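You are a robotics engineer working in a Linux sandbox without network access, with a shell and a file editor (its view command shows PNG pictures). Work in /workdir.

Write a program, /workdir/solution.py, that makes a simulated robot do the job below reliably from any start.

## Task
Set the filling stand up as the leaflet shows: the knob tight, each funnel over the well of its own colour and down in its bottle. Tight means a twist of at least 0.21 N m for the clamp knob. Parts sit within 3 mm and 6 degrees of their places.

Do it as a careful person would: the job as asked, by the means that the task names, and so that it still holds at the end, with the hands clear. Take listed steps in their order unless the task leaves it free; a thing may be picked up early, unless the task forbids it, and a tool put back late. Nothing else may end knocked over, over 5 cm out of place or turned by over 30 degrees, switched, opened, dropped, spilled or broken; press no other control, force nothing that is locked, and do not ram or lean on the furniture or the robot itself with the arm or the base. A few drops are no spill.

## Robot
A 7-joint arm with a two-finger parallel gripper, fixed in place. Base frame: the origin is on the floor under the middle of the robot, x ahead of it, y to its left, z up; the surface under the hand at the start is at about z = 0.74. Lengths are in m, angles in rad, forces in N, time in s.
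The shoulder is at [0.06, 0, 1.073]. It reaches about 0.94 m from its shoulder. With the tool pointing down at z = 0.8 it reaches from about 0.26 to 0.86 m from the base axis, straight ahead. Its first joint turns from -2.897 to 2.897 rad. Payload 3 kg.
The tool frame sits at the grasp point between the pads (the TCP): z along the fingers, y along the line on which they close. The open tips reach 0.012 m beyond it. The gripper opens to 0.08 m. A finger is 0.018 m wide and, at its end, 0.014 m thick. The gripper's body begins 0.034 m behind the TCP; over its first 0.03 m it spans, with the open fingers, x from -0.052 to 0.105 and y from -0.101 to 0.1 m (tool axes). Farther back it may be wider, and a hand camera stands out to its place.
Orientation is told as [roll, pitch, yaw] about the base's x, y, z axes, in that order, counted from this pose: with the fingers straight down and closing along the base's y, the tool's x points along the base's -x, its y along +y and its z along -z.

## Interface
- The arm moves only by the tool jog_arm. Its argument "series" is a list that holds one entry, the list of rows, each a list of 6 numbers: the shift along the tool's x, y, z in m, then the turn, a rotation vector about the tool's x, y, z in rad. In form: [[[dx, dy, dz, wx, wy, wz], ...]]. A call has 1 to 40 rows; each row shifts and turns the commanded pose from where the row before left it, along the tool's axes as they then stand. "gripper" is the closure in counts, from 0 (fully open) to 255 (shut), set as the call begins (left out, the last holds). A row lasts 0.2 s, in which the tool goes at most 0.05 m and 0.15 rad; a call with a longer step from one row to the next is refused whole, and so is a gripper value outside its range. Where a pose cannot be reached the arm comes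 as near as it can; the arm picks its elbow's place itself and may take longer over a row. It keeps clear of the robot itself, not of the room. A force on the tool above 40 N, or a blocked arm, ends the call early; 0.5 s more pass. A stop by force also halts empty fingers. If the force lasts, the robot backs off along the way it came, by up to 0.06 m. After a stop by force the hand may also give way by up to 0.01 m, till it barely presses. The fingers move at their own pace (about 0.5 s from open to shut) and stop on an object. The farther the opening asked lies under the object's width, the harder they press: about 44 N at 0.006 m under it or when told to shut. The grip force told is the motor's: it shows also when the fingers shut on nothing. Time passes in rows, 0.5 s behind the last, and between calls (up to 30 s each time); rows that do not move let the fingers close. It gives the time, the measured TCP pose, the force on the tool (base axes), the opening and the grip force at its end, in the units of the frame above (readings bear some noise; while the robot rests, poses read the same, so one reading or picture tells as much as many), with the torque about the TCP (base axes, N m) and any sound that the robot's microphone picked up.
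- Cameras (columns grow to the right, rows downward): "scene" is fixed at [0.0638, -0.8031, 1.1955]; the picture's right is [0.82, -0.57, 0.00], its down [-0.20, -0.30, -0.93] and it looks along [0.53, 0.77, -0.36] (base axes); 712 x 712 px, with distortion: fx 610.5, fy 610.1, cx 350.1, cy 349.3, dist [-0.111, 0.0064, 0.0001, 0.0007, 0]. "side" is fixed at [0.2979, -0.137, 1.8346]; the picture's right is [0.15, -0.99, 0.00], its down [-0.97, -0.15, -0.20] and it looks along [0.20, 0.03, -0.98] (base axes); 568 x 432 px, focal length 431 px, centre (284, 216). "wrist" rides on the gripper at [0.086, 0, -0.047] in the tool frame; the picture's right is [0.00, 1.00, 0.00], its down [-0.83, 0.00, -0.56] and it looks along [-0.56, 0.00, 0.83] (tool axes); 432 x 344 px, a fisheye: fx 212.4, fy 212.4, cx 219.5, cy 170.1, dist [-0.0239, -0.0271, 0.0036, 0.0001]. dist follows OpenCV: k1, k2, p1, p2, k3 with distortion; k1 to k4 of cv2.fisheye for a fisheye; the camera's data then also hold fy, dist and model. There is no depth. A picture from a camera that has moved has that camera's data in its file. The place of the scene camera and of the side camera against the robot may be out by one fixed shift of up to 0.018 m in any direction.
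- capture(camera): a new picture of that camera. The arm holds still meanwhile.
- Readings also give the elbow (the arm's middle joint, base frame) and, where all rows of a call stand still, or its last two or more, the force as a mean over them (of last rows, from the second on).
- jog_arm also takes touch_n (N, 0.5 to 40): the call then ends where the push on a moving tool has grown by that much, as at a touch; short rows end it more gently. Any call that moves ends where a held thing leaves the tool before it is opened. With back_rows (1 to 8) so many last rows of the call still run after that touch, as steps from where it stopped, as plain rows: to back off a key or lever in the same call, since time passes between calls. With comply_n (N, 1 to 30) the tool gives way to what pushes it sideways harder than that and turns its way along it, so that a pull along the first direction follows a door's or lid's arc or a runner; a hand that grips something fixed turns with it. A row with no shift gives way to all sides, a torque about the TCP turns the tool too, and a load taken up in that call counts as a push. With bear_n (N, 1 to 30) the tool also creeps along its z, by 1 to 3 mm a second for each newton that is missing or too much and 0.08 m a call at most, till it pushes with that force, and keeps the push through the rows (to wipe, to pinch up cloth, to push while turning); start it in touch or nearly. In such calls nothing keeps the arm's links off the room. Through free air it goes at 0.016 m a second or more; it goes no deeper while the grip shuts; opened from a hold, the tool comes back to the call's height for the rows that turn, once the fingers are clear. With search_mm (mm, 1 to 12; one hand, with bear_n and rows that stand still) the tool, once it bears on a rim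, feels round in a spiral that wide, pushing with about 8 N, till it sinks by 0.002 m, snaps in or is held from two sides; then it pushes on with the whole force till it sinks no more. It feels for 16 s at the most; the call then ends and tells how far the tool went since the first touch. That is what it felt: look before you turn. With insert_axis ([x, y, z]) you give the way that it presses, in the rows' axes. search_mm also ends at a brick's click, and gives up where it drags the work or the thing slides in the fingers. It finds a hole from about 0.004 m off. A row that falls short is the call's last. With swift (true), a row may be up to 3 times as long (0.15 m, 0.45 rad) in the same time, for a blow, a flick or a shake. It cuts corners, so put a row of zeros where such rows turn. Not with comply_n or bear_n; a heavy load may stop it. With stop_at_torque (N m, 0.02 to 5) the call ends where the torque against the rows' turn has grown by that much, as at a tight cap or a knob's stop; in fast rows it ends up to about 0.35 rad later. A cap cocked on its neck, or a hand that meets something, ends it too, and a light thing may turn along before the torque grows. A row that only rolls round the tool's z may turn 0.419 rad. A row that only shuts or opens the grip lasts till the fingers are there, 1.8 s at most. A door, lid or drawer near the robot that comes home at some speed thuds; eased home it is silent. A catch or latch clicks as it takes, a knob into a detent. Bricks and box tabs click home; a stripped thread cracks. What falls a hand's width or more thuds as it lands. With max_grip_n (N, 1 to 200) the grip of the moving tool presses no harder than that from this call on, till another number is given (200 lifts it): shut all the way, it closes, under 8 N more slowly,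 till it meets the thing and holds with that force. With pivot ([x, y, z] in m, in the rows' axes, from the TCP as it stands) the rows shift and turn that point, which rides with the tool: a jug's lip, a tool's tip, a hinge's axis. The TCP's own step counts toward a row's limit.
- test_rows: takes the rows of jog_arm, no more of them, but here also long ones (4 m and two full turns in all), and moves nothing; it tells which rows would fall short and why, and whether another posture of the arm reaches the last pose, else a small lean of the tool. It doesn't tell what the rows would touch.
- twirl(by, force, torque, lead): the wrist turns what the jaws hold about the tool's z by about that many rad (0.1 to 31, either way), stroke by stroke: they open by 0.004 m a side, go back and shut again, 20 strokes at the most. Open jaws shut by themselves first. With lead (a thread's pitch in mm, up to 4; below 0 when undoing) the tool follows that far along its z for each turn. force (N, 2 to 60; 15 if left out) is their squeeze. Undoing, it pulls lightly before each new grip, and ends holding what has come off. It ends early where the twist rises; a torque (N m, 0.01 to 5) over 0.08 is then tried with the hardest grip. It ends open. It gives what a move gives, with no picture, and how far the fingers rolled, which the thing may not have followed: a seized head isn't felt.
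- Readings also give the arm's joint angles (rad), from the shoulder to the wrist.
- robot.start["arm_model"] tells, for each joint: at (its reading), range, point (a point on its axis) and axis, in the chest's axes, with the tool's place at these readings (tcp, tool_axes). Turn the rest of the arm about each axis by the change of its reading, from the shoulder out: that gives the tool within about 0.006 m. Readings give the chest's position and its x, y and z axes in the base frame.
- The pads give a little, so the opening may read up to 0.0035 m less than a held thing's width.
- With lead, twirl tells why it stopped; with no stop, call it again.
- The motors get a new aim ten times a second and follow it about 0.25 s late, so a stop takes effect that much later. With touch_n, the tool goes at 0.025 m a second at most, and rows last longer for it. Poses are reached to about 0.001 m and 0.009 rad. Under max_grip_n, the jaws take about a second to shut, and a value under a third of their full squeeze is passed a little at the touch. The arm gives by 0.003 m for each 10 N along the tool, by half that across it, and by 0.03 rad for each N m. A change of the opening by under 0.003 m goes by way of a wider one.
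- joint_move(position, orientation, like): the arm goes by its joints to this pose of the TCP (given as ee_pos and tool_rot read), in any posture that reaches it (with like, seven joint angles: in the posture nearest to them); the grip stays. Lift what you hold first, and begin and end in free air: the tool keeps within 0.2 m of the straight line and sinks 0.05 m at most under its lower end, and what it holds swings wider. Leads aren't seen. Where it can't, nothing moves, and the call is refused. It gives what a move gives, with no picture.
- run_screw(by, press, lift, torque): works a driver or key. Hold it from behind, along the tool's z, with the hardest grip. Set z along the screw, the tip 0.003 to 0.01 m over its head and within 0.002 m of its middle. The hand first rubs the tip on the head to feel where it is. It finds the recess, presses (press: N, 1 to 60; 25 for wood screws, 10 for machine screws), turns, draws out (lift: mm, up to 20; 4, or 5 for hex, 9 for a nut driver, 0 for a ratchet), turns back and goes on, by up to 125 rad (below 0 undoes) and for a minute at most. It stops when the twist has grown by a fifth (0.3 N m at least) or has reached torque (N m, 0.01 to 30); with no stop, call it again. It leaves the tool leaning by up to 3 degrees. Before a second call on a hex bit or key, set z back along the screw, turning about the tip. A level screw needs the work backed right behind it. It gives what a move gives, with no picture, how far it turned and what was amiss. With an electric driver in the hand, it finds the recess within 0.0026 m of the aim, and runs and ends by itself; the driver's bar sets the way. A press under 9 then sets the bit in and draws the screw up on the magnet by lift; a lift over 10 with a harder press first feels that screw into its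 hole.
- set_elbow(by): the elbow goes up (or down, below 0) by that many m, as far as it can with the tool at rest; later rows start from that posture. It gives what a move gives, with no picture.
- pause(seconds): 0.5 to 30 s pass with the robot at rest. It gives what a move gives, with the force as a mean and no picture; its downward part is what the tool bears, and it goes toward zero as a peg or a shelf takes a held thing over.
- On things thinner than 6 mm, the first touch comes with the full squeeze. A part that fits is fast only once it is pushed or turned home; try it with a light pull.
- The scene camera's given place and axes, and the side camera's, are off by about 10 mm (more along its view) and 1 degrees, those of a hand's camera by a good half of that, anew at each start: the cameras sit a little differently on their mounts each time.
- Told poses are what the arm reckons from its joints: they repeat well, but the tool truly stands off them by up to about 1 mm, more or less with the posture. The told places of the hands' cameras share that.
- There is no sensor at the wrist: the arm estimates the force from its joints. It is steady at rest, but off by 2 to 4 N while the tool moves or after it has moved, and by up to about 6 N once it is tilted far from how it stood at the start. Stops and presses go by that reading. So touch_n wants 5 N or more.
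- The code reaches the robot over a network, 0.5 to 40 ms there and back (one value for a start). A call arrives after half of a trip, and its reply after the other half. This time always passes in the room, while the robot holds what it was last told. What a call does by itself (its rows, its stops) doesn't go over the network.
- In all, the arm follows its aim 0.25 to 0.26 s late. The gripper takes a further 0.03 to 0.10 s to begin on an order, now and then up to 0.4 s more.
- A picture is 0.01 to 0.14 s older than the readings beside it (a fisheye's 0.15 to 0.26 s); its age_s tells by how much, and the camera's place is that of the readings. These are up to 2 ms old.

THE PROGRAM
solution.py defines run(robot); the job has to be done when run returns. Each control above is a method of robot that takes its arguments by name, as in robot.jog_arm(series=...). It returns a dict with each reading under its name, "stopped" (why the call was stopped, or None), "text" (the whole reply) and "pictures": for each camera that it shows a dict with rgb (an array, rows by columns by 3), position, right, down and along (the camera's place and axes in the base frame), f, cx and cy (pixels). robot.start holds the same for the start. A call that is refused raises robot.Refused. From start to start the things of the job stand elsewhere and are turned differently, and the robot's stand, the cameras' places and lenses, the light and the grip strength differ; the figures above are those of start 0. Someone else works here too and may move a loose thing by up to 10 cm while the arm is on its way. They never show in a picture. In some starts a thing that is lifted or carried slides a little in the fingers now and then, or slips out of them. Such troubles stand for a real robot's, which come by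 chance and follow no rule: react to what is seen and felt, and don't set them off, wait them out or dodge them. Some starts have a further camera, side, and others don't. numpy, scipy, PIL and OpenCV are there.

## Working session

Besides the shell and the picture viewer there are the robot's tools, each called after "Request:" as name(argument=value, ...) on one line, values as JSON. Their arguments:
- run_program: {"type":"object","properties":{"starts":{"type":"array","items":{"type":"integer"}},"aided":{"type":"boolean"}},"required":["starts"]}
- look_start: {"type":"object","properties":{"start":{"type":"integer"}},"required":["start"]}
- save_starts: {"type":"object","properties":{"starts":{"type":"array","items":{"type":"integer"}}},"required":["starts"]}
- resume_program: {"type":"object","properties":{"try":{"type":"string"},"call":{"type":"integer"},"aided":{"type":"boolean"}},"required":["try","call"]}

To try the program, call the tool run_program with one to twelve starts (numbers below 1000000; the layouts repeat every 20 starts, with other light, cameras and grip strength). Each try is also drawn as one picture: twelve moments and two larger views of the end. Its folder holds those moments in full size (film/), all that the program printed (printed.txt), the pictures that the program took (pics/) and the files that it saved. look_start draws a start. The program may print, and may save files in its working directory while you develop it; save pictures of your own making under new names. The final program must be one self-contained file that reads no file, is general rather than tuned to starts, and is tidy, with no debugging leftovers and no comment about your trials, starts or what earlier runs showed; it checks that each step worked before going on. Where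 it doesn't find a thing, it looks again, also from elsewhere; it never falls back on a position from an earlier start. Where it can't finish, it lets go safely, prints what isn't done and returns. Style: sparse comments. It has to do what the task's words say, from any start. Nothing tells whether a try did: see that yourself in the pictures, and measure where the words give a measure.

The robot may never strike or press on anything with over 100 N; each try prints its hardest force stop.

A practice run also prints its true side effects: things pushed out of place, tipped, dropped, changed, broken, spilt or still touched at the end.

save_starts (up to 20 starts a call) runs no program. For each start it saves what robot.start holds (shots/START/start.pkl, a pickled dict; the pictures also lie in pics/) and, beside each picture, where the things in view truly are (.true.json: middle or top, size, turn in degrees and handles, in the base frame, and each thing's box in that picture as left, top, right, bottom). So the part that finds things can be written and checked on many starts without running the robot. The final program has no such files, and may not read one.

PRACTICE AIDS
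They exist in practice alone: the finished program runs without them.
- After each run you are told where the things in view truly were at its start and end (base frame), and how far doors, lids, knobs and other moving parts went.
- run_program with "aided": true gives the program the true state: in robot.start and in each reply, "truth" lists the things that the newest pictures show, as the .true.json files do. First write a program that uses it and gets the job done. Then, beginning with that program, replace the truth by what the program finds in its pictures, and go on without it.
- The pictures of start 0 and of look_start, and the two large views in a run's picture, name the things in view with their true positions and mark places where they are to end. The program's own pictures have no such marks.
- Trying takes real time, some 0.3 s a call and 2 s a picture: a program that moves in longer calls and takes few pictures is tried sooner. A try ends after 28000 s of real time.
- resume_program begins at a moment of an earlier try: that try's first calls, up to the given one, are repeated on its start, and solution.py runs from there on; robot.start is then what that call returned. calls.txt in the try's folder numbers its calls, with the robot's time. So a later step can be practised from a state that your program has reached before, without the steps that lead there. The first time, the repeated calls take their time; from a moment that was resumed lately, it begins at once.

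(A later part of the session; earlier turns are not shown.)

```bash
cd /workdir; cat src/a_base.py src/b_view.py src/c_shape.py
```

```text
import copy

import cv2
import numpy as np
from scipy import ndimage
from scipy.spatial.transform import Rotation

UP = np.array([0.0, 0.0, 1.0])
TOOL_DOWN = np.diag([-1.0, 1.0, -1.0])


def norm(v):
    return np.linalg.norm(v, axis=-1)


def unit(v):
    v = np.asarray(v, float)
    return v / np.maximum(norm(v), 1e-12)[..., None]


def rot(vec):
    return Rotation.from_rotvec(vec).as_matrix()


def rotvec(R):
    return Rotation.from_matrix(R).as_rotvec()


def rot_z(a):
    return rot(np.multiply.outer(a, UP))


def wrap(a, period=2 * np.pi):
    return (a + period / 2) % period - period / 2


def frame(R=None, p=(0, 0, 0)):
    R = np.eye(3) if R is None else np.asarray(R, float)
    p = np.asarray(p, float)
    T = np.zeros(np.broadcast_shapes(R.shape[:-2], p.shape[:-1]) + (4, 4))
    T[..., :3, :3], T[..., :3, 3], T[..., 3, 3] = R, p, 1
    return T


def inv(T):
    Rt = np.swapaxes(T[..., :3, :3], -1, -2)
    return frame(Rt, -(Rt @ T[..., :3, 3:])[..., 0])


def apply(T, P):
    return P @ np.swapaxes(T[..., :3, :3], -1, -2) + T[..., None, :3, 3]


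def shifted(T, d):
    T = T.copy()
    T[..., :3, 3] += d
    return T


def turn_between(a, b):
    axis = np.cross(a, b)
    if norm(axis) < 1e-9:
        return np.eye(3)
    return rot(unit(axis) * np.arctan2(norm(axis), np.dot(a, b)))


def axis_frame(axis, p):
    return frame(turn_between(UP, unit(axis)), p)


def blend(A, B, s):
    s = np.asarray(s, float)
    w = rotvec(A[:3, :3].T @ B[:3, :3])
    return frame(A[:3, :3] @ rot(np.multiply.outer(s, w)), A[:3, 3] + np.multiply.outer(s, B[:3, 3] - A[:3, 3]))


def gap(A, B):
    return norm(A[:3, 3] - B[:3, 3]), norm(rotvec(A[:3, :3].T @ B[:3, :3]))


class Kinematics:
    def __init__(self, start):
        m = start["arm_model"]
        chest = frame(np.array(start["chest axes"]).T, start["chest position"])
        self.q0 = np.array(m["at"])
        self.lo, self.hi = np.array(m["range"]).T
        self.point = apply(chest, np.array(m["point"]))
        self.axis = unit(np.array(m["axis"]) @ chest[:3, :3].T)
        self.tool = chest @ frame(rot(rotvec(np.array(m["tool_axes"]).T)), m["tcp"])
        self.skew = np.array([np.cross(a, np.eye(3)).T for a in self.axis])
        self.shoulder = self.point[0]

    def chain(self, q):
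        d = np.asarray(q) - self.q0
        T, out = np.eye(4), []
        for i, K in enumerate(self.skew):
            s, c = np.sin(d[..., i, None, None]), np.cos(d[..., i, None, None])
            R = np.eye(3) + s * K + (1 - c) * (K @ K)
            T = T @ frame(R, self.point[i] - R @ self.point[i])
            out.append(T)
        return out

    def fk(self, q):
        return self.chain(q)[-1] @ self.tool

    def jacobian(self, q):
        chain = self.chain(q)
        T = chain[-1] @ self.tool
        cols = []
        for C, p, a in zip(chain, self.point, self.axis):
            w = C[..., :3, :3] @ a
            arm = T[..., :3, 3] - C[..., :3, :3] @ p - C[..., :3, 3]
            cols.append(np.concatenate([np.cross(w, arm), 0.25 * w], -1))
        return T, np.stack(cols, -1)

    def ik(self, T, q, margin=0.05, steps=40):
        q = np.array(np.broadcast_to(q, (len(T), 7)))
        lo, hi = self.lo + margin, self.hi - margin
        live, ok = np.arange(len(T)), np.zeros(len(T), bool)
        for _ in range(steps):
            now, J = self.jacobian(q[live])
            w = rotvec(T[live, :3, :3] @ np.swapaxes(now[:, :3, :3], 1, 2))
            e = np.concatenate([T[live, :3, 3] - now[:, :3, 3], 0.25 * w], 1)
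            done = norm(e) < 3e-4
            ok[live[done]] = True
            live, J, e = live[~done], J[~done], e[~done]
            if not len(live):
                break
            damp = (1e-4 + 0.05 * norm(e) ** 2)[:, None, None] * np.eye(6)
            for _ in range(2):
                Jt = np.swapaxes(J, 1, 2)
                dq = (Jt @ np.linalg.solve(J @ Jt + damp, e[..., None]))[..., 0]
                stuck = ((q[live] <= lo) & (dq < 0)) | ((q[live] >= hi) & (dq > 0))
                J = J * ~stuck[:, None]
            dq /= np.maximum(1, np.abs(dq).max(1) / 0.5)[:, None]
            q[live] = np.clip(q[live] + dq, lo, hi)
        return q, ok


class View:
    """One picture with its camera; `mount` is the correction of the camera's told pose."""

    def __init__(self, pic, mount=None):
        self.rgb = np.asarray(pic["rgb"])
        self.h, self.w = self.rgb.shape[:2]
        axes = np.array([pic["right"], pic["down"], pic["along"]], float).T
        self.told = frame(rot(rotvec(axes)), pic["position"])
        self.f = np.array([pic["f"], pic.get("fy", pic["f"])], float)
        self.c = np.array([pic["cx"], pic["cy"]], float)
        self.fisheye = pic.get("model") == "fisheye"
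        self.k = np.zeros(5)
        dist = np.ravel(pic.get("dist", []))
        self.k[:len(dist)] = dist[:5]
        self.remount(np.eye(4) if mount is None else mount)

    def remount(self, mount):
        self.pose = self.told @ mount
        self.eye = self.pose[:3, 3]

    def lens(self, X):
        k, z = self.k, X[..., 2]
        if self.fisheye:
            r = np.maximum(np.hypot(X[..., 0], X[..., 1]), 1e-9)
            t = np.arctan2(r, z)
            ahead = t < 1.2
            t2 = np.minimum(t, 1.3) ** 2
            xy = X[..., :2] * (t * (1 + t2 * (k[0] + t2 * (k[1] + t2 * (k[2] + t2 * k[3])))) / r)[..., None]
        else:
            x, y = np.moveaxis(X[..., :2] / np.maximum(z, 1e-6)[..., None], -1, 0)
            r2 = np.minimum(x * x + y * y, 1.6)
            ahead = (z > 0) & (r2 < 1.6)
            s = 1 + r2 * (k[0] + r2 * (k[1] + r2 * k[4]))
            xy = np.stack([x * s + 2 * k[2] * x * y + k[3] * (r2 + 2 * x * x),
                           y * s + 2 * k[3] * x * y + k[2] * (r2 + 2 * y * y)], -1)
        return np.where(ahead[..., None], xy * self.f + self.c, -1e4)

    def project(self, P):
        return self.lens((P - self.eye) @ self.pose[:3, :3])

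    def rays(self, uv):
        uv = np.asarray(uv, float)
        xy = (uv - self.c) / self.f
        if self.fisheye:
            r = np.maximum(norm(xy), 1e-9)
            grid = np.linspace(0, 1.3, 400)
            t = np.interp(r, grid * (1 + sum(self.k[i] * grid ** (2 * i + 2) for i in range(4))), grid)
            d = np.concatenate([xy * (np.sin(t) / r)[..., None], np.cos(t)[..., None]], -1)
        else:
            d = np.concatenate([xy, np.ones_like(xy[..., :1])], -1)
            for _ in range(8):
                d[..., :2] += np.clip((uv - self.lens(d)) / self.f, -0.2, 0.2)
        return unit(d) @ self.pose[:3, :3].T

    def on_level(self, uv, z):
        d = self.rays(uv)
        return self.eye + d * ((z - self.eye[2]) / np.minimum(d[..., 2], -1e-3))[..., None]


def segment(a, b, step):
    a, b = np.array(a, float), np.array(b, float)
    n = int(norm(b - a) / step + 0.7) or 1
    s = (np.arange(n)[:, None] + 0.5) / n
    return a + s * (b - a), np.tile(unit(b - a), (n, 1))


def circle(r, z, step, x=0.0):
    n = max(10, int(round(2 * np.pi * r / step)))
    a = 2 * np.pi * (np.arange(n) + 0.5) / n
    c, s = np.cos(a), np.sin(a)
    return np.c_[x + r * c, r * s, np.full(n, z)], np.c_[-s, c, np.zeros(n)]


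def join(curves):
    curves = list(curves) + [(np.zeros((0, 3)),) * 2]
    return tuple(np.concatenate(c) for c in zip(*curves))


class Block:
    """A box, with round holes (x, radius) along its z."""

    def __init__(self, size, at, turn=(0, 0, 0), holes=(), step=0.004):
        self.hi = np.array(size) / 2
        self.lo, self.pose, self.holes, self.step = -self.hi, frame(rot(turn), at), holes, step
        curves = []
        for k in range(3):
            for signs in ((1, 1, 1), (1, 1, -1), (1, -1, 1), (1, -1, -1)):
                a = np.roll(signs, k) * self.hi
                curves.append(segment(a, a - 2 * self.hi * np.eye(3)[k], step))
        curves += [circle(r, z, step / 2, x) for x, r in holes for z in (self.lo[2], self.hi[2])]
        self.creases = join(curves)

    def sdf(self, P):
        q = np.abs(P) - self.hi
        d = norm(np.maximum(q, 0)) + np.minimum(q.max(-1), 0)
        for x, r in self.holes:
            d = np.maximum(d, r - np.hypot(P[..., 0] - x, P[..., 1]))
        return d

    def edges(self, eye):
        return self.creases

    def skin(self, step):
        ticks = [np.linspace(-h, h, int(np.ceil(2 * h / step)) + 1) for h in self.hi]
        P = np.stack(np.meshgrid(*ticks), -1).reshape(-1, 3)
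        return P[np.abs(self.sdf(P)) < 1e-6]


class Lathe:
    """A turned solid: outer and inner profiles (r, z, sharp) in mm, each from the foot up."""

    CELL, PAD = 0.0004, 0.02

    def __init__(self, outer, inner=(), at=(0, 0, 0), step=0.003):
        nodes = np.array(list(outer) + list(inner)[::-1], float)
        self.outer, self.pose, self.step = nodes[:len(outer), :2] / 1000, frame(None, at), step
        self.creases = join(circle(r / 1000, z / 1000, step) for r, z, sharp in nodes if sharp)
        poly = nodes[:, :2] / 1000
        if not inner:
            poly = np.vstack([poly, poly[::-1] * [-1, 1]])
        self.radius = poly[:, 0].max()
        self.lo = np.array([-self.radius, -self.radius, poly[:, 1].min()])
        self.hi = np.array([self.radius, self.radius, poly[:, 1].max()])
        self.corner = np.array([self.radius + self.PAD, self.hi[2] + self.PAD])
        G = np.stack(np.meshgrid(np.arange(0, self.corner[0] + self.CELL, self.CELL),
                                 np.arange(self.lo[2] - self.PAD, self.corner[1] + self.CELL, self.CELL),
                                 indexing="ij"), -1)
        d, inside = np.inf, False
        for a, b in zip(poly, np.roll(poly, -1, 0)):
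            e = b - a + 1e-12
            s = np.clip((G - a) @ e / (e @ e), 0, 1)
            d = np.minimum(d, norm(G - a - s[..., None] * e))
            inside ^= ((a[1] > G[..., 1]) != (b[1] > G[..., 1])) & (G[..., 0] < a[0] + (G[..., 1] - a[1]) * e[0] / e[1])
        self.table = np.where(inside, -d, d)

    def sdf(self, P):
        r, z = np.hypot(P[..., 0], P[..., 1]), P[..., 2]
        rc, zc = np.minimum(r, self.corner[0]), np.clip(z, self.lo[2] - self.PAD, self.corner[1])
        i, j = (rc / self.CELL + 0.5).astype(int), ((zc - self.lo[2] + self.PAD) / self.CELL + 0.5).astype(int)
        return self.table[i, j] + np.hypot(r - rc, z - zc)

    def edges(self, eye):
        return join([self.creases, self.sides(eye)])

    def sides(self, eye):
        curves, far, way = [], np.hypot(*eye[:2]), np.arctan2(eye[1], eye[0])
        for (r0, z0), (r1, z1) in zip(self.outer, self.outer[1:]):
            if z1 - z0 < 0.002:
                continue
            c = (r0 + (r1 - r0) * (eye[2] - z0) / (z1 - z0)) / max(far, 1e-6)
            for sign in (-1, 1) if abs(c) < 1 else ():
                a = way + sign * np.arccos(c)
                u = np.array([np.cos(a), np.sin(a), 0])
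                P, D = segment(r0 * u + z0 * UP, r1 * u + z1 * UP, self.step)
                curves.append((P, sign * D))
        return join(curves)

    def skin(self, step):
        along = np.r_[0, np.cumsum(norm(np.diff(self.outer, axis=0)))]
        s = np.linspace(0, along[-1], int(np.ceil(along[-1] / step)) + 1)
        return join(circle(r, z, step) for r, z in zip(*(np.interp(s, along, c) for c in self.outer.T)))[0]


class Glass(Lathe):
    """A clear turned solid. Only its contour shows, which runs counter-clockwise for the eye."""

    def __init__(self, outer):
        super().__init__(outer)
        slopes = np.diff(self.outer, axis=0)
        faces = np.vstack([(0, -1), slopes[:, ::-1] * [1, -1], (0, 1)])
        rings = []
        for (r, z), (a, b), (c, d) in zip(self.outer, faces, faces[1:]):
            P, D = circle(r, z, self.step)
            out = np.cross(D, UP)
            rings += [(P, D, a * out + b * UP, c * out + d * UP)] * int(a * d > b * c)
        self.rings = [np.concatenate(column) for column in zip(*rings)]

    def edges(self, eye):
        P, D, below, above = self.rings
        below, above = (((eye - P) * n).sum(1) > 0 for n in (below, above))
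        turning = below != above
        return join([(P[turning], D[turning] * np.where(below[turning, None], -1, 1)), self.sides(eye)])


class Shape:
    def __init__(self, *parts):
        self.parts, self.clear = parts, isinstance(parts[0], Glass)
        self.inverse = [inv(p.pose) for p in parts]
        corners = np.concatenate([apply(p.pose, np.where(np.indices((2, 2, 2)).reshape(3, -1).T, p.lo, p.hi))
                                  for p in parts])
        self.lo, self.hi = corners.min(0), corners.max(0)
        self.middle, self.reach = (self.lo + self.hi) / 2, norm(self.hi - self.lo) / 2

    def sdf(self, P):
        return np.min([p.sdf(apply(I, P)) for p, I in zip(self.parts, self.inverse)], 0)

    def skin(self, step):
        return np.concatenate([apply(p.pose, p.skin(step)) for p in self.parts])

    def hides(self, eye, P, slack=-0.0005):
        hidden = np.zeros(len(P), bool)
        if self.clear:
            return hidden
        for part, I in zip(self.parts, self.inverse):
            Q = apply(I, P)
            ray = apply(I, eye[None]) - Q + 1e-12
            a, b = (part.lo - slack - Q) / ray, (part.hi + slack - Q) / ray
            t0, t1 = np.maximum(np.minimum(a, b).max(1), 0), np.minimum(np.maximum(a, b).min(1), 1)
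            k = np.flatnonzero((t1 > t0) & ~hidden)
            if len(k):
                t = t0[k, None] + (t1 - t0)[k, None] * np.linspace(0.01, 0.99, 28)
                hidden[k] = part.sdf(Q[k, None] + t[..., None] * ray[k, None]).min(1) < slack
        return hidden

    def edges(self, eye):
        curves = []
        for part, I in zip(self.parts, self.inverse):
            P, D = part.edges(apply(I, eye[None])[0])
            curves.append((apply(part.pose, P), D @ part.pose[:3, :3].T))
        P, D = join(curves)
        keep = ~self.hides(eye, P)
        return P[keep], D[keep]


class Body:
    def __init__(self, name, shape, pose, score=0.0, tint=0.0):
        self.name, self.shape, self.pose, self.score, self.tint = name, shape, pose, score, tint

    @property
    def middle(self):
        return apply(self.pose, self.shape.middle[None])[0]

    def at(self, pose, score=None):
        return Body(self.name, self.shape, pose, self.score if score is None else score, self.tint)

    def sdf(self, P):
        return self.shape.sdf(apply(inv(self.pose), P))

    def hides(self, eye, P, slack=-0.0005):
        I = inv(self.pose)
        return self.shape.hides(apply(I, eye[None])[0], apply(I, P), slack)
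```

```bash
cd /workdir; cat src/d_models.py src/e_fit.py
```

```text
def tube(inner, outer, foot, top, x, y=0.0):
    return Lathe([(outer, foot, 1), (outer, top, 1)], [(inner, foot, 1), (inner, top, 1)], (x, y, 0))


def peg(radius, foot, top, x):
    return Lathe([(radius, foot, 0), (radius, top, 1)], at=(x, 0, 0), step=0.002)


def hand_shape(opening):
    parts = [Block((0.042, 0.206, 0.08), (0, 0, -0.074))]
    for s in (-1, 1):
        parts += [Block((0.018, 0.014, 0.021), (0, s * (opening / 2 + 0.007), 0.0015)),
                  Block((0.021, 0.022, 0.03), (0, s * (opening / 2 + 0.016), -0.02))]
    return Shape(*parts)


WELL_X, PLATE, POST, STUD, BOARD = 0.068, 0.012, 0.186, 0.211, 0.008
STAND = Shape(Block((0.21, 0.124, PLATE), (0, 0, PLATE / 2)),
              Block((0.049, 0.0155, POST - PLATE), (0, 0, (POST + PLATE) / 2), step=0.003),
              tube(26.2, 30.2, 12, 30, -WELL_X), tube(26.2, 30.2, 12, 30, WELL_X),
              peg(3.6, 186, 211, 0), peg(2.6, 186, 197, -0.017), peg(2.6, 186, 197, 0.017))
BRIDGE = Shape(Block((0.196, 0.052, 0.01), (0, 0, 0.005),
                     holes=[(-WELL_X, 0.02), (WELL_X, 0.02), (0, 0.004), (-0.017, 0.003), (0.017, 0.003)]))
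BOTTLE = Shape(Glass([(21.7, 0, 1), (24.5, 5, 0), (24.5, 108.5, 0), (18.9, 121.3, 0), (12.9, 128, 0), (12.9, 154, 1)]))
FUNNEL = Shape(Lathe([(4.8, 0, 1), (5.5, 28.5, 0), (18.6, 44.4, 0), (18.6, 50.5, 0), (29, 50.5, 1), (29, 80, 1)],
                     [(3, 0, 0), (4, 31, 0), (15, 46, 0), (15, 54.7, 1), (26, 54.7, 1), (26, 80, 1)]))
CUP = Shape(Lathe([(18, 0, 0), (24.8, 6, 0), (24.8, 19, 0), (29.3, 19, 0), (29.3, 20.5, 1), (27.3, 20.5, 0), (27.3, 33, 1)],
                  [(0, 0, 0), (0, 3, 0), (22, 3, 0), (23.7, 33, 1)]))
KNOB = Shape(Lathe([(15, 0, 1), (15, 18, 1)], [(3, 0, 0), (3, 18, 1)], step=0.002))
RING_BOARD = Shape(Block((0.22, 0.24, BOARD), (0, 0, BOARD / 2), step=0.008),
                   tube(27.6, 31, 8, 22, -0.0543, 0.049), tube(27.6, 31, 8, 22, 0.0543, 0.049),
                   Block((0.008, 0.06, 0.012), (-0.036, -0.075, 0.014)),
                   Block((0.008, 0.06, 0.012), (0.036, -0.075, 0.014)))
TUBE_BOARD = Shape(Block((0.22, 0.24, BOARD), (0, 0, BOARD / 2), step=0.008),
                   tube(20.2, 24.3, 8, 64, -0.055, 0.0795), tube(20.2, 24.3, 8, 64, 0.055, 0.0795))
LEAN, SHEET = np.radians(30), 0.305
LEAFLET = Shape(Block((0.42, 0.003, SHEET), (0, 0.0015 + SHEET / 2 * np.sin(LEAN), SHEET / 2 * np.cos(LEAN)),
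                      (-LEAN, 0, 0), step=0.012))


def sample(image, uv, mode=cv2.INTER_LINEAR):
    flat = np.asarray(uv, np.float32).reshape(-1, 2)
    n = len(flat)
    maps = np.resize(flat, (n // 1024 + 1, 1024, 2)) if n else np.zeros((1, 1, 2), np.float32)
    out = cv2.remap(image, maps, None, mode, borderMode=cv2.BORDER_CONSTANT)
    return out.reshape((-1,) + image.shape[2:])[:n].reshape(uv.shape[:-1] + image.shape[2:])


def blur(image, sigma):
    return cv2.GaussianBlur(image, (0, 0), sigma)


def gradient(image):
    return [cv2.Sobel(image, cv2.CV_32F, 1 - k, k, scale=1 / 8) for k in (0, 1)]


def probe(n, clear):
    """What an edge with the outward normal n looks like in a picture's field."""
    return -n if clear else np.stack([n[..., 0] ** 2 - n[..., 1] ** 2, 2 * n[..., 0] * n[..., 1]], -1)


class Picture(View):
    """A view made ready for finding edges; `hand` is the gripper as it stood."""

    def __init__(self, pic, mount=None, hand=None):
        super().__init__(pic, mount)
        self.hand, self.fields = hand, {}
        self.log = blur(np.log(self.rgb.astype(np.float32) + 25), 0.6)
        y, x = np.mgrid[:self.h, :self.w]
        lit = (x > 2) & (y > 2) & (x < self.w - 3) & (y < self.h - 3)
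        if self.fisheye:
            lit &= np.hypot(x - self.c[0], y - self.c[1]) < self.f[0] - 4
        self.lit = self.free = lit.astype(np.uint8)
        self.grain = float(np.sqrt(np.median(sum(g * g for g in gradient(self.log)).mean(2)[lit])))

    def contrast(self):
        """Edge direction as a doubled-angle vector, near unit length on a plain edge."""
        gx, gy = gradient(self.log)
        flow = blur(np.dstack([(gx * gx - gy * gy).mean(2), (2 * gx * gy).mean(2), (gx * gx + gy * gy).mean(2)]), 0.7)
        return flow[..., :2] / (flow[..., 2:] + (2 * self.grain + 0.006) ** 2)

    def veil(self):
        """A vector that points into glass, which turns warm ground greyer and grey ground warmer."""
        blue = self.log[..., 2] - self.log[..., 0]
        free = cv2.erode(self.free, np.ones((3, 3))).astype(np.float32)

        def around(image, sigma):
            return blur(image * free, sigma) / (blur(free, sigma) + 1e-3)

        grey = np.clip((around(blue, 3) + 0.14) / 0.1, 0, 1)
        gx, gy = ((1 - grey) * (a - 0.8 * around(a, 3)) + grey * (b - 0.8 * around(b, 3)) for a, b in
                  zip(gradient(blur(blue, 0.6)), gradient(blur(0.5 * self.log[..., 1] - blue, 0.6))))
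        size = np.hypot(gx, gy)
        noise = 1.5 * np.median(size[self.lit > 0]) + 0.0005
        gx, gy = (g * free / np.hypot(size, 2 * noise) / (1 + (size / 0.06) ** 2) for g in (gx, gy))
        xx, xy, yy = (4 * around(m, 8) for m in (gx * gx, gx * gy, gy * gy))
        xx, yy = xx + 0.35, yy + 0.35
        return np.dstack([yy * gx - xy * gy, xx * gy - xy * gx]) / (xx * yy - xy * xy)[..., None] * 0.7

    def spots(self, bright):
        """For each pixel, how far off the nearest white highlight is, or the nearest dark dot on grey."""
        if (bright, "spots") not in self.fields:
            if bright:
                white = blur(self.rgb.min(2).astype(np.float32), 0.6)
                marked = white > np.maximum(cv2.morphologyEx(white, cv2.MORPH_OPEN, np.ones((17, 17))) + 55, 160)
            else:
                ring = (np.abs(np.hypot(*np.mgrid[-4:5, -4:5]) - 4) < 0.5).astype(np.uint8)
                grey = self.log.mean(2)
                marked = (cv2.erode(grey, ring) > grey + 0.12) & (blur(np.ptp(self.log, axis=2), 2) < 0.27)
            marked = marked * cv2.erode(self.free, np.ones((3, 3)))
            self.fields[bright, "spots"] = np.minimum(cv2.distanceTransform(1 - marked, cv2.DIST_L2, 3), 500)
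        return self.fields[bright, "spots"]

    def field(self, clear, sigma=0):
        if (clear, sigma) not in self.fields:
            self.fields[clear, sigma] = blur(self.field(clear), sigma) if sigma else \
                (self.veil() if clear else self.contrast() * self.free[..., None]).astype(np.float32)
        return self.fields[clear, sigma]

    def fresh(self):
        """A copy on which things that are already explained can be blotted out."""
        twin = copy.copy(self)
        twin.free, twin.fields = self.lit.copy(), {}
        if self.hand is not None:
            twin.cover(self.hand)
        return twin

    def cover(self, body):
        uv = np.stack(np.meshgrid(np.arange(1, self.w + 1, 3), np.arange(1, self.h + 1, 3)), -1)
        far = self.eye + self.rays(uv).reshape(-1, 3) * (norm(body.middle - self.eye) + body.shape.reach)
        hidden = body.hides(self.eye, far, 0.002).reshape(uv.shape[:2]).astype(np.uint8)
        self.free[cv2.dilate(np.kron(hidden, np.ones((3, 3), np.uint8)), np.ones((3, 3)))[:self.h, :self.w] > 0] = 0
        self.fields = {}

    def wipe(self, body):
        P, D = self.outline(body)
        ends = np.stack([self.project(P + s * D) for s in (-0.0045, 0.0045)], 1)
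        cv2.polylines(self.free, np.round(ends[(ends > -100).all((1, 2))]).astype(np.int32), False, 0, 4)
        self.fields = {}

    def canvas(self, clear):
        """The field with even streaks taken out, and beside it where it can be trusted."""
        if (clear, "canvas") not in self.fields:
            free, flow = self.free.astype(np.float32)[..., None], self.field(clear)
            self.fields[clear, "canvas"] = blur(np.dstack([flow - 0.7 * blur(flow, 5) * free, free]), 0.8)
        return self.fields[clear, "canvas"]

    def sees(self, P, others=()):
        seen = sample(self.lit, self.project(P), cv2.INTER_NEAREST) > 0
        for body, slack in [(self.hand, 0.002)] * (self.hand is not None) + [(b, 0.001) for b in others]:
            k = np.flatnonzero(seen)
            if len(k):
                seen[k] = ~body.hides(self.eye, P[k], slack)
        return seen

    def outline(self, body, others=()):
        P, D = body.shape.edges(apply(inv(body.pose), self.eye[None])[0])
        P, D = apply(body.pose, P), D @ body.pose[:3, :3].T
        keep = self.sees(P, others) & (norm(np.cross(D, unit(P - self.eye))) > 0.3)
        return P[keep], D[keep]

    def across(self, P, D):
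        uv = self.project(P)
        t = unit(self.project(P + 0.0003 * D) - uv)
        return uv, t[..., ::-1] * [-1, 1]

    def response(self, P, D, clear=False, sigma=0):
        uv, n = self.across(P, D)
        return (sample(self.field(clear, sigma), uv) * probe(n, clear)).sum(-1)

    def nearest_edge(self, uv, n, spread, clear):
        s = np.arange(-8, 8.01, 0.5)
        along = n[:, None, None, ::-1] * [-1, 1] * np.array([-1.2, 0, 1.2])[:, None]
        line = uv[:, None, None] + s[:, None, None] * n[:, None, None] + along
        if clear:
            g, noise = np.maximum(-(sample(self.field(True), line).mean(2) * n[:, None]).sum(2), 0), 0.4
        else:
            g = (np.gradient(sample(self.log, line, cv2.INTER_CUBIC).mean(2), 0.5, axis=1) ** 2).mean(2)
            g, noise = np.sqrt(g), 2 * self.grain + 0.01
        g = np.sqrt(ndimage.gaussian_filter1d(g * g, 1.2 if clear else 0.6, axis=1))
        a, b, c = g[:, :-2], g[:, 1:-1], g[:, 2:]
        strength = b * b / (b * b + noise ** 2) * ((b > a) & (b >= c))
        at = s[1:-1] + 0.25 * (a - c) / np.minimum(a - 2 * b + c, -1e-9) * (strength > 0)
        k = np.argmax(strength * b ** 0.3 * np.exp(-0.5 * (at / spread) ** 2), 1)
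        rows = np.arange(len(uv))
        return at[rows, k], strength[rows, k] * sample(self.free, uv, cv2.INTER_NEAREST)


def nudge(pose, pivot, twist):
    """The pose turned about `pivot` and shifted, by twists (shift, rotation vector) in the base axes."""
    R = rot(twist[..., 3:])
    return frame(R, pivot - R @ pivot + twist[..., :3]) @ pose


def freedom(shift, turn=(0, 0, 0), axes=np.eye(3)):
    """The twists by which a pose is uncertain, one row for each way."""
    rows = [np.r_[s * a, 0, 0, 0] for s, a in zip(shift, axes.T) if s]
    return np.array(rows + [np.r_[0, 0, 0, t * a] for t, a in zip(turn, axes.T) if t])


def support(body, views, others=()):
    """How well the pictures bear the body's outline out, from about 0 to 1."""
    total, count = 0.0, 30.0
    for v in views:
        P, D = v.outline(body, others)
        if len(P):
            pixels = 0.003 * v.f[0] / max(norm(body.middle - v.eye), 0.2)
            total += pixels * v.response(P, D, body.shape.clear).sum()
            count += pixels * (0.3 + 0.7 * sample(v.free, v.project(P), cv2.INTER_NEAREST)).sum()
    return total / count


def search(body, views, ways, others=(), tries=400, rounds=5, points=260):
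    """Random search, narrowing round by round, for the pose whose outline lies on edges."""
    rng = np.random.default_rng(0)
    mean, cov, pivot = np.zeros(len(ways)), np.eye(len(ways)), body.middle
    best = body
    for turn in range(rounds):
        x = rng.multivariate_normal(mean, cov, tries * (2 if turn == 0 else 1))
        x[0] = mean
        moves = nudge(np.eye(4), pivot, x @ ways)
        back = moves @ body.pose @ inv(best.pose)
        curves = [(v,) + v.outline(best, others) for v in views]
        stride = max(1, sum(len(c[1]) for c in curves) // points)
        score = -0.003 * (x * x).sum(1)
        total = max(1, sum(len(c[1][::stride]) for c in curves))
        spread = np.sqrt(np.diag(cov)) @ np.abs(ways)
        for v, P, D in curves:
            if len(P):
                pixels = (spread[:3].max() + 0.5 * spread[3:].max() * body.shape.reach) * v.f[0] / norm(pivot - v.eye)
                sigma = 2.0 if pixels > 7 else 1.0 if pixels > 2.5 else 0
                turned = D[::stride] @ np.swapaxes(back[:, :3, :3], 1, 2)
                score += v.response(apply(back, P[::stride]), turned, body.shape.clear, sigma).sum(1) / total
        order = np.argsort(-score)[:tries // 16]
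        mean = x[order[0]] if turn < 2 else x[order[:8]].mean(0)
        d = x[order] - mean
        cov = 0.7 * d.T @ d / len(d) + 0.08 * cov
        best = body.at(nudge(body.pose, pivot, mean @ ways))
    return best


def refine(body, views, ways, others=(), spreads=(2.5, 1.8, 1.2, 1.0, 0.8)):
    """Pulls the outline onto the nearest edges."""
    x, start, pivot = np.zeros(len(ways)), body.pose, body.middle
    for spread in spreads:
        H, g = np.eye(len(ways)) * 2.0, -2.0 * x
        for v in views:
            P, D = v.outline(body, others)
            if len(P) < 5:
                continue
            uv, n = v.across(P, D)
            off, strength = v.nearest_edge(uv, n, spread, body.shape.clear)
            flow = ways[:, None, :3] + np.cross(ways[:, None, 3:], P - body.middle)
            J = ((v.project(P + 0.01 * flow) - uv) * n).sum(-1).T / 0.01
            w = strength / (1 + (off / (0.7 * spread)) ** 2) ** 2
            H, g = H + J.T @ (w[:, None] * J), g + J.T @ (w * off)
        x = x + 1.2 * np.linalg.solve(H, g)
        body = body.at(nudge(start, pivot, x @ ways))
    body.score = support(body, views, others)
    return body


def fit(body, views, ways, others=(), **effort):
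    return refine(search(body, views, ways, others, **effort), views, ways, others)
```

```bash
cd /workdir; cat src/f_calib.py src/g_scan.py src/h_find.py src/i_scene.py
```

```text
def match_views(views):
    """Rays (camera axes) of the features that two pictures share, with the pictures' numbers."""
    sift, found, rows = cv2.SIFT_create(1200, contrastThreshold=0.012, enable_precise_upscale=True), [], []
    for v in views:
        grey = cv2.resize(cv2.cvtColor(v.rgb, cv2.COLOR_RGB2GRAY), None, fx=1.5, fy=1.5, interpolation=cv2.INTER_CUBIC)
        keys, marks = sift.detectAndCompute(grey, cv2.resize(v.lit, grey.shape[::-1]))
        uv = (np.array([k.pt for k in keys]).reshape(-1, 2) + 0.5) / 1.5 - 0.5
        found.append((uv, np.sqrt(marks / marks.sum(1, keepdims=True)) if len(keys) > 10 else None))
    for i, j in zip(*np.triu_indices(len(views), 1)):
        (a, da), (b, db) = found[i], found[j]
        if da is None or db is None or not 0.04 < norm(views[i].eye - views[j].eye) < 0.6:
            continue
        d = np.sqrt(np.maximum(2 - 2 * da @ db.T, 0))
        k, two = d.argmin(1), np.partition(d, 1, axis=1)[:, :2]
        good = (two[:, 0] < 0.78 * two[:, 1]) & (d.argmin(0)[k] == np.arange(len(k))) & (norm(a - b[k]) > 4)
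        rays = [views[n].rays(uv[good]) @ views[n].pose[:3, :3] for n, uv in ((i, a), (j, b[k]))]
        rows.append(np.column_stack([np.full((good.sum(), 2), (i, j))] + rays))
    rows = np.concatenate(rows + [np.zeros((0, 8))])
    return rows[:, :2].astype(int).T, np.stack([rows[:, 2:5], rows[:, 5:]])


def calibrate(views):
    """The wrist camera's true place on its mount, from the way the pictures overlap, and the points in them."""
    pairs, rays = match_views(views)
    told = np.array([v.told for v in views])

    def cross(x):
        poses = (told @ frame(rot(x[3:]), x[:3]))[pairs]
        (a, b), (p, q) = (poses[..., :3, :3] @ rays[..., None])[..., 0], poses[..., :3, 3]
        na, nb, n = np.cross(q - p, a), np.cross(q - p, b), np.cross(a, b)
        miss = views[0].f[0] * (na * b).sum(1) / np.hypot(norm(na), norm(nb))
        depth = (nb * n).sum(1) / np.maximum((n * n).sum(1), 1e-9)
        return miss, p + depth[:, None] * a, (depth > 0.08) & (depth < 1.0) & (norm(n) > 0.1)

    x, prior = np.zeros(6), np.diag(1 / np.array([0.01, 0.01, 0.015, 0.015, 0.015, 0.015]) ** 2)
    for spread in (6, 5, 4, 3, 2, 1.5, 1, 1, 0.7, 0.5, 0.5, 0.5, 0.5):
        miss, points, near = cross(x)
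        J = np.stack([(cross(x + d)[0] - miss) / 1e-6 for d in 1e-6 * np.eye(6)], 1)
        w = near / (1 + (miss / spread) ** 2) ** 2 / spread ** 2
        H = J.T @ (w[:, None] * J) + prior
        x -= np.linalg.solve(H, J.T @ (w * miss) + prior @ x)
    return frame(rot(x[3:]), x[:3]), points[near & (np.abs(miss) < 0.8)], np.sqrt(np.diag(np.linalg.inv(H)))


def quadratic(xy):
    x, y = xy.T
    return np.array([np.ones_like(x), x, y, x * x, x * y, y * y])


class Tile:
    """A square of level shifts, over which the picture of a point is taken to move quadratically."""

    def __init__(self, half, cells):
        ticks = (np.arange(cells) + 0.5) * 2 / cells - 1
        knots, grid = (np.stack(np.meshgrid(t, t), -1).reshape(-1, 2) for t in (np.array([-0.85, 0, 0.85]), ticks))
        self.blend = (np.linalg.pinv(quadratic(knots)) @ quadratic(grid)).astype(np.float32)
        self.half, self.knots, self.shifts = half, *(np.c_[a * half, np.zeros(len(a))] for a in (knots, grid))

    def scan(self, body, views, points=64):
        total, count, eyes = 0.0, 0.0, inv(body.pose)
        for v in views:
            P, D = body.shape.edges(apply(eyes, v.eye[None])[0])
            k = np.linspace(0, len(P) - 1, points).astype(int)
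            P, D = apply(body.pose, P[k]), D[k] @ body.pose[:3, :3].T
            uv, n = v.across(P[:, None] + self.knots, D[:, None])
            good = (uv > -1e3).all((1, 2)) & (norm(np.cross(D, unit(P - v.eye))) > 0.3)
            if good.sum() > 4:
                terms = np.concatenate([uv, probe(n, body.shape.clear)], -1)[good].astype(np.float32)
                x, y, c, s = np.moveaxis(terms, -1, 0) @ self.blend
                f = cv2.remap(v.canvas(body.shape.clear), x, y, cv2.INTER_LINEAR)
                weight = 1 / norm(body.middle - v.eye) ** 2 / points
                total = total + weight * (f[..., 0] * c + f[..., 1] * s).sum(0)
                count = count + weight * f[..., 2].sum(0)
        nearest = max([1 / norm(body.middle - v.eye) ** 2 for v in views] + [1])
        return total / (count + 0.5 * nearest) * np.ones(len(self.shifts))


def facing(views, point, most):
    """The nearest views that show the point."""
    seen = [v for v in views if norm(point - v.eye) < 0.7 and norm(v.project(point) - v.c) < 0.95 * v.f[0]]
    return sorted(seen, key=lambda v: norm(point - v.eye) + 0.001 * norm(v.project(point) - v.c))[:most]


def candidates(bodies, views, centres, tile, most, eyes=5):
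    """The best few places, apart from each other, for any of the bodies (given at the origin)."""
    rows = []
    for centre in centres:
        near = facing(views, centre + bodies[0].middle * UP, eyes)
        if near:
            scores = np.array([tile.scan(b.at(shifted(b.pose, centre)), near) for b in bodies])
            best, which = scores.max(0), scores.argmax(0)
            rows += [(best[k], which[k], centre + tile.shifts[k]) for k in np.argsort(-best)[:40] if best[k] > 0.03]
    found = []
    for score, k, place in sorted(rows, key=lambda r: -r[0]):
        if len(found) < most and all(norm(place[:2] - f.middle[:2]) > 0.03 for f in found):
            found.append(Body(bodies[k].name, bodies[k].shape, shifted(bodies[k].pose, place), score))
    return found


def resting(shape, tilt, yaw=0.0):
    """A turned part's pose on level ground at the origin, with its axis tilted by so much."""
    R = rot_z(yaw) @ rot([0, tilt, 0])
    return frame(R, -(R @ shape.middle) * [1, 1, 0] - UP * (shape.skin(0.002) @ R[2]).min())


class Kind:
    """How a thing is looked for: by a round key of a larger thing, or in each of the ways it can rest."""

    def __init__(self, name, shape, least, key=None, tilts=(0,), lift=0.0):
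        self.name, self.shape, self.least, self.key, self.tilts, self.lift = name, shape, least, key, tilts, lift


SIDE = np.pi / 2
KINDS = {k.name: k for k in (
    Kind("stand", STAND, 0.42, key=(tube(26.2, 30.2, 12, 30, 0), WELL_X, 0)),
    Kind("tube board", TUBE_BOARD, 0.36, key=(tube(20.2, 24.3, 8, 64, 0), 0.055, 0.0795)),
    Kind("ring board", RING_BOARD, 0.36, key=(tube(27.6, 31, 8, 22, 0), 0.0543, 0.049)),
    Kind("bridge", BRIDGE, 0.42, key=(Lathe([(20, 0, 1), (20, 10, 1)]), WELL_X, 0), lift=0.02),
    Kind("funnel", FUNNEL, 0.42, tilts=(0, 1.27, np.pi)),
    Kind("cup", CUP, 0.42, tilts=(0, np.pi, 1.35)),
    Kind("knob", KNOB, 0.4, tilts=(0, SIDE)),
    Kind("bottle", BOTTLE, 0.24, tilts=(0, SIDE)))}
FINE, COARSE = Tile(0.048, 32), Tile(0.048, 22)


def find_leaflet(cloud, table):
    """The leaning sheet, as the plane that holds most of the raised points."""
    P = cloud[(cloud[:, 2] > table + 0.04) & (cloud[:, 2] < table + 0.28)] - UP * table
    best = (40, None)
    for yaw in np.radians(np.arange(0, 360, 0.5)) if len(P) else ():
        Q = P @ rot_z(yaw)
        foot = Q[:, 1] - Q[:, 2] * np.tan(LEAN)
        y = (np.argmax(np.histogram(foot, 400, (0, 2))[0]) + 0.5) * 0.005
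        on = np.abs(foot - y) < 0.005
        if on.sum() > best[0]:
            best = (on.sum(), frame(rot_z(yaw)) @ frame(None, (np.percentile(Q[on, 0], [1, 99]).mean(), foot[on].mean(), table)))
    return None if best[1] is None else Body("leaflet", LEAFLET, best[1])


def find_table(views, leaflet, level):
    """The table top as a slab; its four edges are sought around the leaflet, which stands at the back."""
    spans = ((1, np.arange(-0.95, -0.4, 0.003), (-0.4, 0.4)), (1, np.arange(0.1, 0.4, 0.003), (-0.5, 0.5)),
             (0, np.arange(-1.2, -0.3, 0.003), (-0.45, 0.1)), (0, np.arange(0.3, 1.2, 0.003), (-0.45, 0.1)))

    def edge(pose, k, offsets, span):
        P = np.zeros((len(offsets), 40, 3))
        P[..., k], P[..., 1 - k] = offsets[:, None], np.linspace(*span, 40)
        P, total, count = apply(pose, P), 0.0, 20.0
        for v in views:
            uv, n = v.across(P, pose[:3, 1 - k])
            f = sample(v.canvas(False), uv) * (norm(P - v.eye) < 0.8)[..., None]
            total, count = total + (f[..., :2] * probe(n, False)).sum((1, 2)), count + f[..., 2].sum(1)
        score = total / count
        return score.max(), offsets[np.argmax(score)] if score.max() > 0.12 else offsets[np.argmin(np.abs(offsets))]

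    poses = frame(leaflet.pose[:3, :3] @ rot_z(np.radians(np.arange(-9, 9.1, 0.75))), (*leaflet.pose[:2, 3], level))
    pose = max(poses, key=lambda T: edge(T, *spans[0])[0])
    front, back, left, right = (edge(pose, *s)[1] for s in spans)
    return Body("table", Shape(Block((right - left, back - front, 0.04), (0, 0, -0.02), step=0.1)),
                pose @ frame(None, ((left + right) / 2, (front + back) / 2, 0)))


def spread_over(table, step, inset):
    x, y = (np.linspace(-h, h, int(np.ceil(2 * h / step)) + 1) for h in table.shape.hi[:2] - inset)
    return apply(table.pose, np.stack(np.meshgrid(x, y, [0.0]), -1).reshape(-1, 3))


def swing(kind, spot, views, level):
    """The larger thing, turned about the place where its key was seen till its outline fits best."""
    _, x, y = kind.key
    P, D = kind.shape.edges(100 * UP)
    flat = np.flatnonzero(np.abs(D[:, 2]) < 0.5)
    P, D = (a[flat[::len(flat) // 200 + 1]] for a in (P, D))
    turns = frame(rot_z(np.radians(np.arange(0, 360, 2))), (*spot[:2], level))
    poses = np.concatenate([turns @ frame(None, (s * x, -y, 0)) for s in (-1, 1)])
    score = sum(v.response(apply(poses, P), D @ np.swapaxes(poses[:, :3, :3], 1, 2), sigma=1.0).mean(1) for v in views)
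    return Body(kind.name, kind.shape, poses[np.argmax(score)], score.max() / len(views))


def tint(views, P, others=()):
    """Above 0 where the points look green, below 0 where they look orange."""
    colours = np.concatenate([sample(v.rgb, v.project(P[v.sees(P, others)])) for v in views]).astype(float)
    return np.mean((colours[:, 1] - colours[:, 0]) / (colours[:, :2].sum(1) + 20)) if len(colours) else 0.0


def wells_tint(stand, views):
    return [tint(views, apply(stand.pose, circle(0.0282, 0.029, 0.006, x)[0])) for x in (-WELL_X, WELL_X)]


def funnel_tint(funnel, views, others=()):
    return tint(views, apply(funnel.pose, np.concatenate([circle(0.028, z, 0.01)[0] for z in (0.058, 0.068, 0.078)])), others)


def leeway(body, shift, turn):
    """The ways in which a thing at rest may be off its supposed pose."""
    if KINDS[body.name].key:
        return freedom((shift, shift, 0.001), (0, 0, turn))
    return np.vstack([freedom((shift, shift, 0.004)), freedom((0, 0, 0), (turn, turn, 0), body.pose[:3, :3])])


class Finder:
    def __init__(self, views, table, known=()):
        self.canvases, self.table, self.known = [v.fresh() for v in views], table, []
        for body in known:
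            self.explain(body)

    def explain(self, body):
        self.known.append(body)
        solid = Body("", Shape(*body.shape.parts[1:]), body.pose) if "board" in body.name else body
        for v in self.canvases:
            v.wipe(body)
            v.cover(solid)

    def views(self, point, most=5):
        return facing(self.canvases, point, most)

    def clashes(self, body):
        skin = apply(body.pose, body.shape.skin(0.012))
        return any(b.sdf(skin).min() < -0.006 or body.sdf(b.middle[None])[0] < 0 for b in self.known)

    def vivid(self, centres):
        """The places near which something strongly green or orange is still unexplained."""
        votes = np.zeros(len(centres))
        for v in self.canvases:
            red = v.log[..., 0] - v.log[..., 1]
            y, x = np.nonzero(cv2.erode(((red < -0.12) | (red > 0.38)) * v.free, np.ones((2, 2))))
            P = v.on_level(np.c_[x, y][::len(x) // 2000 + 1], self.table + 0.04)
            votes += (np.abs(P[:, None, :2] - centres[:, :2]).max(2) < 0.08).sum(0) > 5
        return centres[votes >= min(2, len(self.canvases))]

    def spotted(self, P, bright):
        """For each row of points, the share of the views that show a spot near one of them."""
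        total, count = 0.0, 8.0
        for v in self.canvases:
            far, uv = norm(P - v.eye), v.project(P)
            weight = (sample(blur(v.free.astype(np.float32), 3), uv) * (far < 0.6) / far ** 2).mean(1)
            miss = np.where(sample(v.lit, uv) > 0, sample(v.spots(bright), uv) * far / v.f[0], 1).min(1)
            total, count = total + weight * np.exp(-(miss / (0.025 if bright else 0.005)) ** 4), count + weight
        return total / count

    def peaks(self, centres, height, bright):
        """The few places near the centres over which the views agree on a spot."""
        P = (centres[:, None] + Tile(0.048, 12 if bright else 20).shifts).reshape(-1, 3)
        score, found = self.spotted(P[:, None] + UP * height, bright), []
        for k in np.argsort(-score)[:600]:
            if score[k] > 0.12 and len(found) < 4 and all(norm(P[k] - p) > 0.06 for p in found):
                found.append(P[k])
        return np.reshape(found, (-1, 3))

    def guesses(self, kind, tilt, centres):
        if kind.name == "knob" and not tilt:
            return [Body("knob", KNOB, frame(None, p + 0.004 * UP)) for p in self.peaks(centres, 0.022, False)]
        if kind.name == "bottle":
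            centres = self.peaks(centres, 0.045 if tilt else 0.118, True)
            centres = (centres[:, None] + Tile(0.09, 2 if tilt else 1).shifts).reshape(-1, 3)
        if kind.key:
            key = Body("", Shape(kind.key[0]), frame(None, UP * kind.lift))
            spots = [(s.middle, self.views(s.middle, 4)) for s in candidates([key], self.canvases, centres, FINE, 8)]
            swung = [swing(kind, p, views, self.table + kind.lift) for p, views in spots if views]
            return sorted(swung, key=lambda b: -b.score)[:3]
        yaws = np.radians(np.arange(0, 360, 15)) if 0 < tilt < np.pi else [0]
        pose = shifted(resting(kind.shape, tilt), UP * 0.003)
        bodies = [Body(kind.name, kind.shape, frame(rot_z(a)) @ pose) for a in yaws]
        return candidates(bodies, self.canvases, centres, FINE if len(yaws) == 1 else COARSE, 5, 5 if len(yaws) == 1 else 4)

    def judge(self, guess):
        views = self.views(guess.middle)
        if not views:
            return guess.at(guess.pose, 0.0)
        upright = abs(guess.pose[2, 2]) > 0.9
        turn = 0.02 if KINDS[guess.name].key else 0.15 if guess.name in ("cup", "knob") or not upright else 0.01
        body = fit(guess, views, leeway(guess, 0.003, turn), self.known, tries=200, rounds=4)
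        if body.name == "stand":
            orange, green = wells_tint(body, views)
            body = body.at(body.pose @ frame(rot_z(np.pi * (orange > green))), body.score * (abs(orange - green) > 0.1))
        if body.name == "funnel":
            body.tint = funnel_tint(body, views, self.known)
            body.score *= not -0.15 < body.tint < 0.04
        if body.name == "bottle":
            line = apply(body.pose, np.outer([0.118] if upright else np.arange(0.01, 0.13, 0.015), UP))
            body.score += 0.3 * self.spotted(line[None] + UP * 0.02 * (not upright), True)[0]
        if body.name == "knob" and upright:
            body.score += 0.3 * self.spotted(body.middle[None, None] + 0.009 * UP, False)[0]
        body.score *= not self.clashes(body)
        return body

    def find(self, name, centres, count=1):
        kind, pool, found = KINDS[name], [], []
        centres = np.c_[centres[:, :2], np.full(len(centres), self.table)]
        if name == "funnel":
            centres = self.vivid(centres)
        for tilt in kind.tilts:
            pool += [self.judge(g) for g in self.guesses(kind, tilt, centres)]
            pool.sort(key=lambda b: -b.score)
            self.pool = pool
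            sure = kind.least if tilt == kind.tilts[-1] else kind.least + 0.1
            for body in pool:
                if body.score > sure and len(found) < count and not self.clashes(body) and \
                        all(norm(body.middle - f.middle) > 0.04 for f in found):
                    found.append(body)
                    self.explain(body)
            if len(found) == count:
                break
        return found


def balls(lo, hi, radius):
    """Balls (x, y, z, radius) that fill a box."""
    ticks = [np.linspace(a + radius, b - radius, int(np.ceil((b - a - 2 * radius) / radius / 1.3)) + 1)
             for a, b in zip(lo, hi)]
    P = np.stack(np.meshgrid(*ticks), -1).reshape(-1, 3)
    return np.c_[P, np.full(len(P), radius)]


PALM = np.vstack([balls((-22, -103, -70), (22, 103, -34), 12), balls((-32, -103, -110), (32, 103, -62), 20),
                  balls((-52, -16, -83), (-30, 16, -44), 10),
                  balls((-44, -95, -146), (44, -45, -106), 20),
                  [(95, 0, -61, 22), (72, 0, -78, 14), (48, 0, -89, 14), (0, 0, -130, 46), (0, 0, -170, 46),
                   (0, 55, -120, 16), (0, 90, -118, 20)]]) / 1000
FINGER = np.vstack([balls((-9, 0, -9), (9, 14, 12), 4), balls((-10, 1, -20), (10, 20, -4), 7),
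                    balls((-11, 1, -36), (11, 26, -16), 7),
                    [(x, y, 11, 1) for x in (-8, 8) for y in (1, 13)]]) / 1000
PROP = Shape(Block((0.36, 0.13, 0.12), (0, 0.135, 0.06), step=0.1), Block((0.42, 0.2, 0.002), (0, 0.1, 0.001), step=0.1))
HAND = np.vstack([PALM, FINGER, FINGER * [1, -1, 1, 1]])
SPREAD = np.outer(np.repeat([0, 0.5, -0.5], [len(PALM), len(FINGER), len(FINGER)]), [0, 1, 0, 0])


def hand_balls(opening):
    return HAND + np.multiply.outer(opening, SPREAD)


def part_balls(shape, pose):
    P = apply(pose, shape.skin(0.011))
    return np.c_[P, np.zeros(len(P))]


class Scene:
    """Everything that the arm has to keep off."""

    def __init__(self, table, column):
        self.table, self.level, self.column, self.bodies = table, table.pose[2, 3], column, []

    def named(self, name):
        return [b for b in self.bodies if b.name == name]

    def near(self, body, distance):
        return [b for b in self.bodies if b is not body and b.name != "prop" and
                b.sdf(body.middle[None])[0] < distance + body.shape.reach]

    def clearance(self, P, radius, skip=(), most=0.08):
        """The least gap between each row of balls and the room."""
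        wall = self.table.shape.hi[1] - 0.02 - (P - self.table.pose[:3, 3]) @ self.table.pose[:3, 1]
        column = np.hypot(np.hypot(P[..., 0] - self.column[0], P[..., 1] - self.column[1]),
                          np.maximum(P[..., 2] - self.column[2], 0)) - 0.11
        d = np.minimum(np.minimum(P[..., 2] - self.level, wall), column)
        for body in self.bodies:
            if body not in skip:
                Q = apply(inv(body.pose), P)
                near = np.maximum(body.shape.lo - Q, Q - body.shape.hi).max(-1) < np.minimum(radius + most, d)
                if near.any():
                    d[near] = np.minimum(d[near], body.shape.sdf(Q[near]))
        return np.minimum((d - radius).min(-1), most)

    def gap(self, tools, load, skip=(), most=0.08):
        return self.clearance(apply(tools, load[:, :3]), load[:, 3], skip, most)
```

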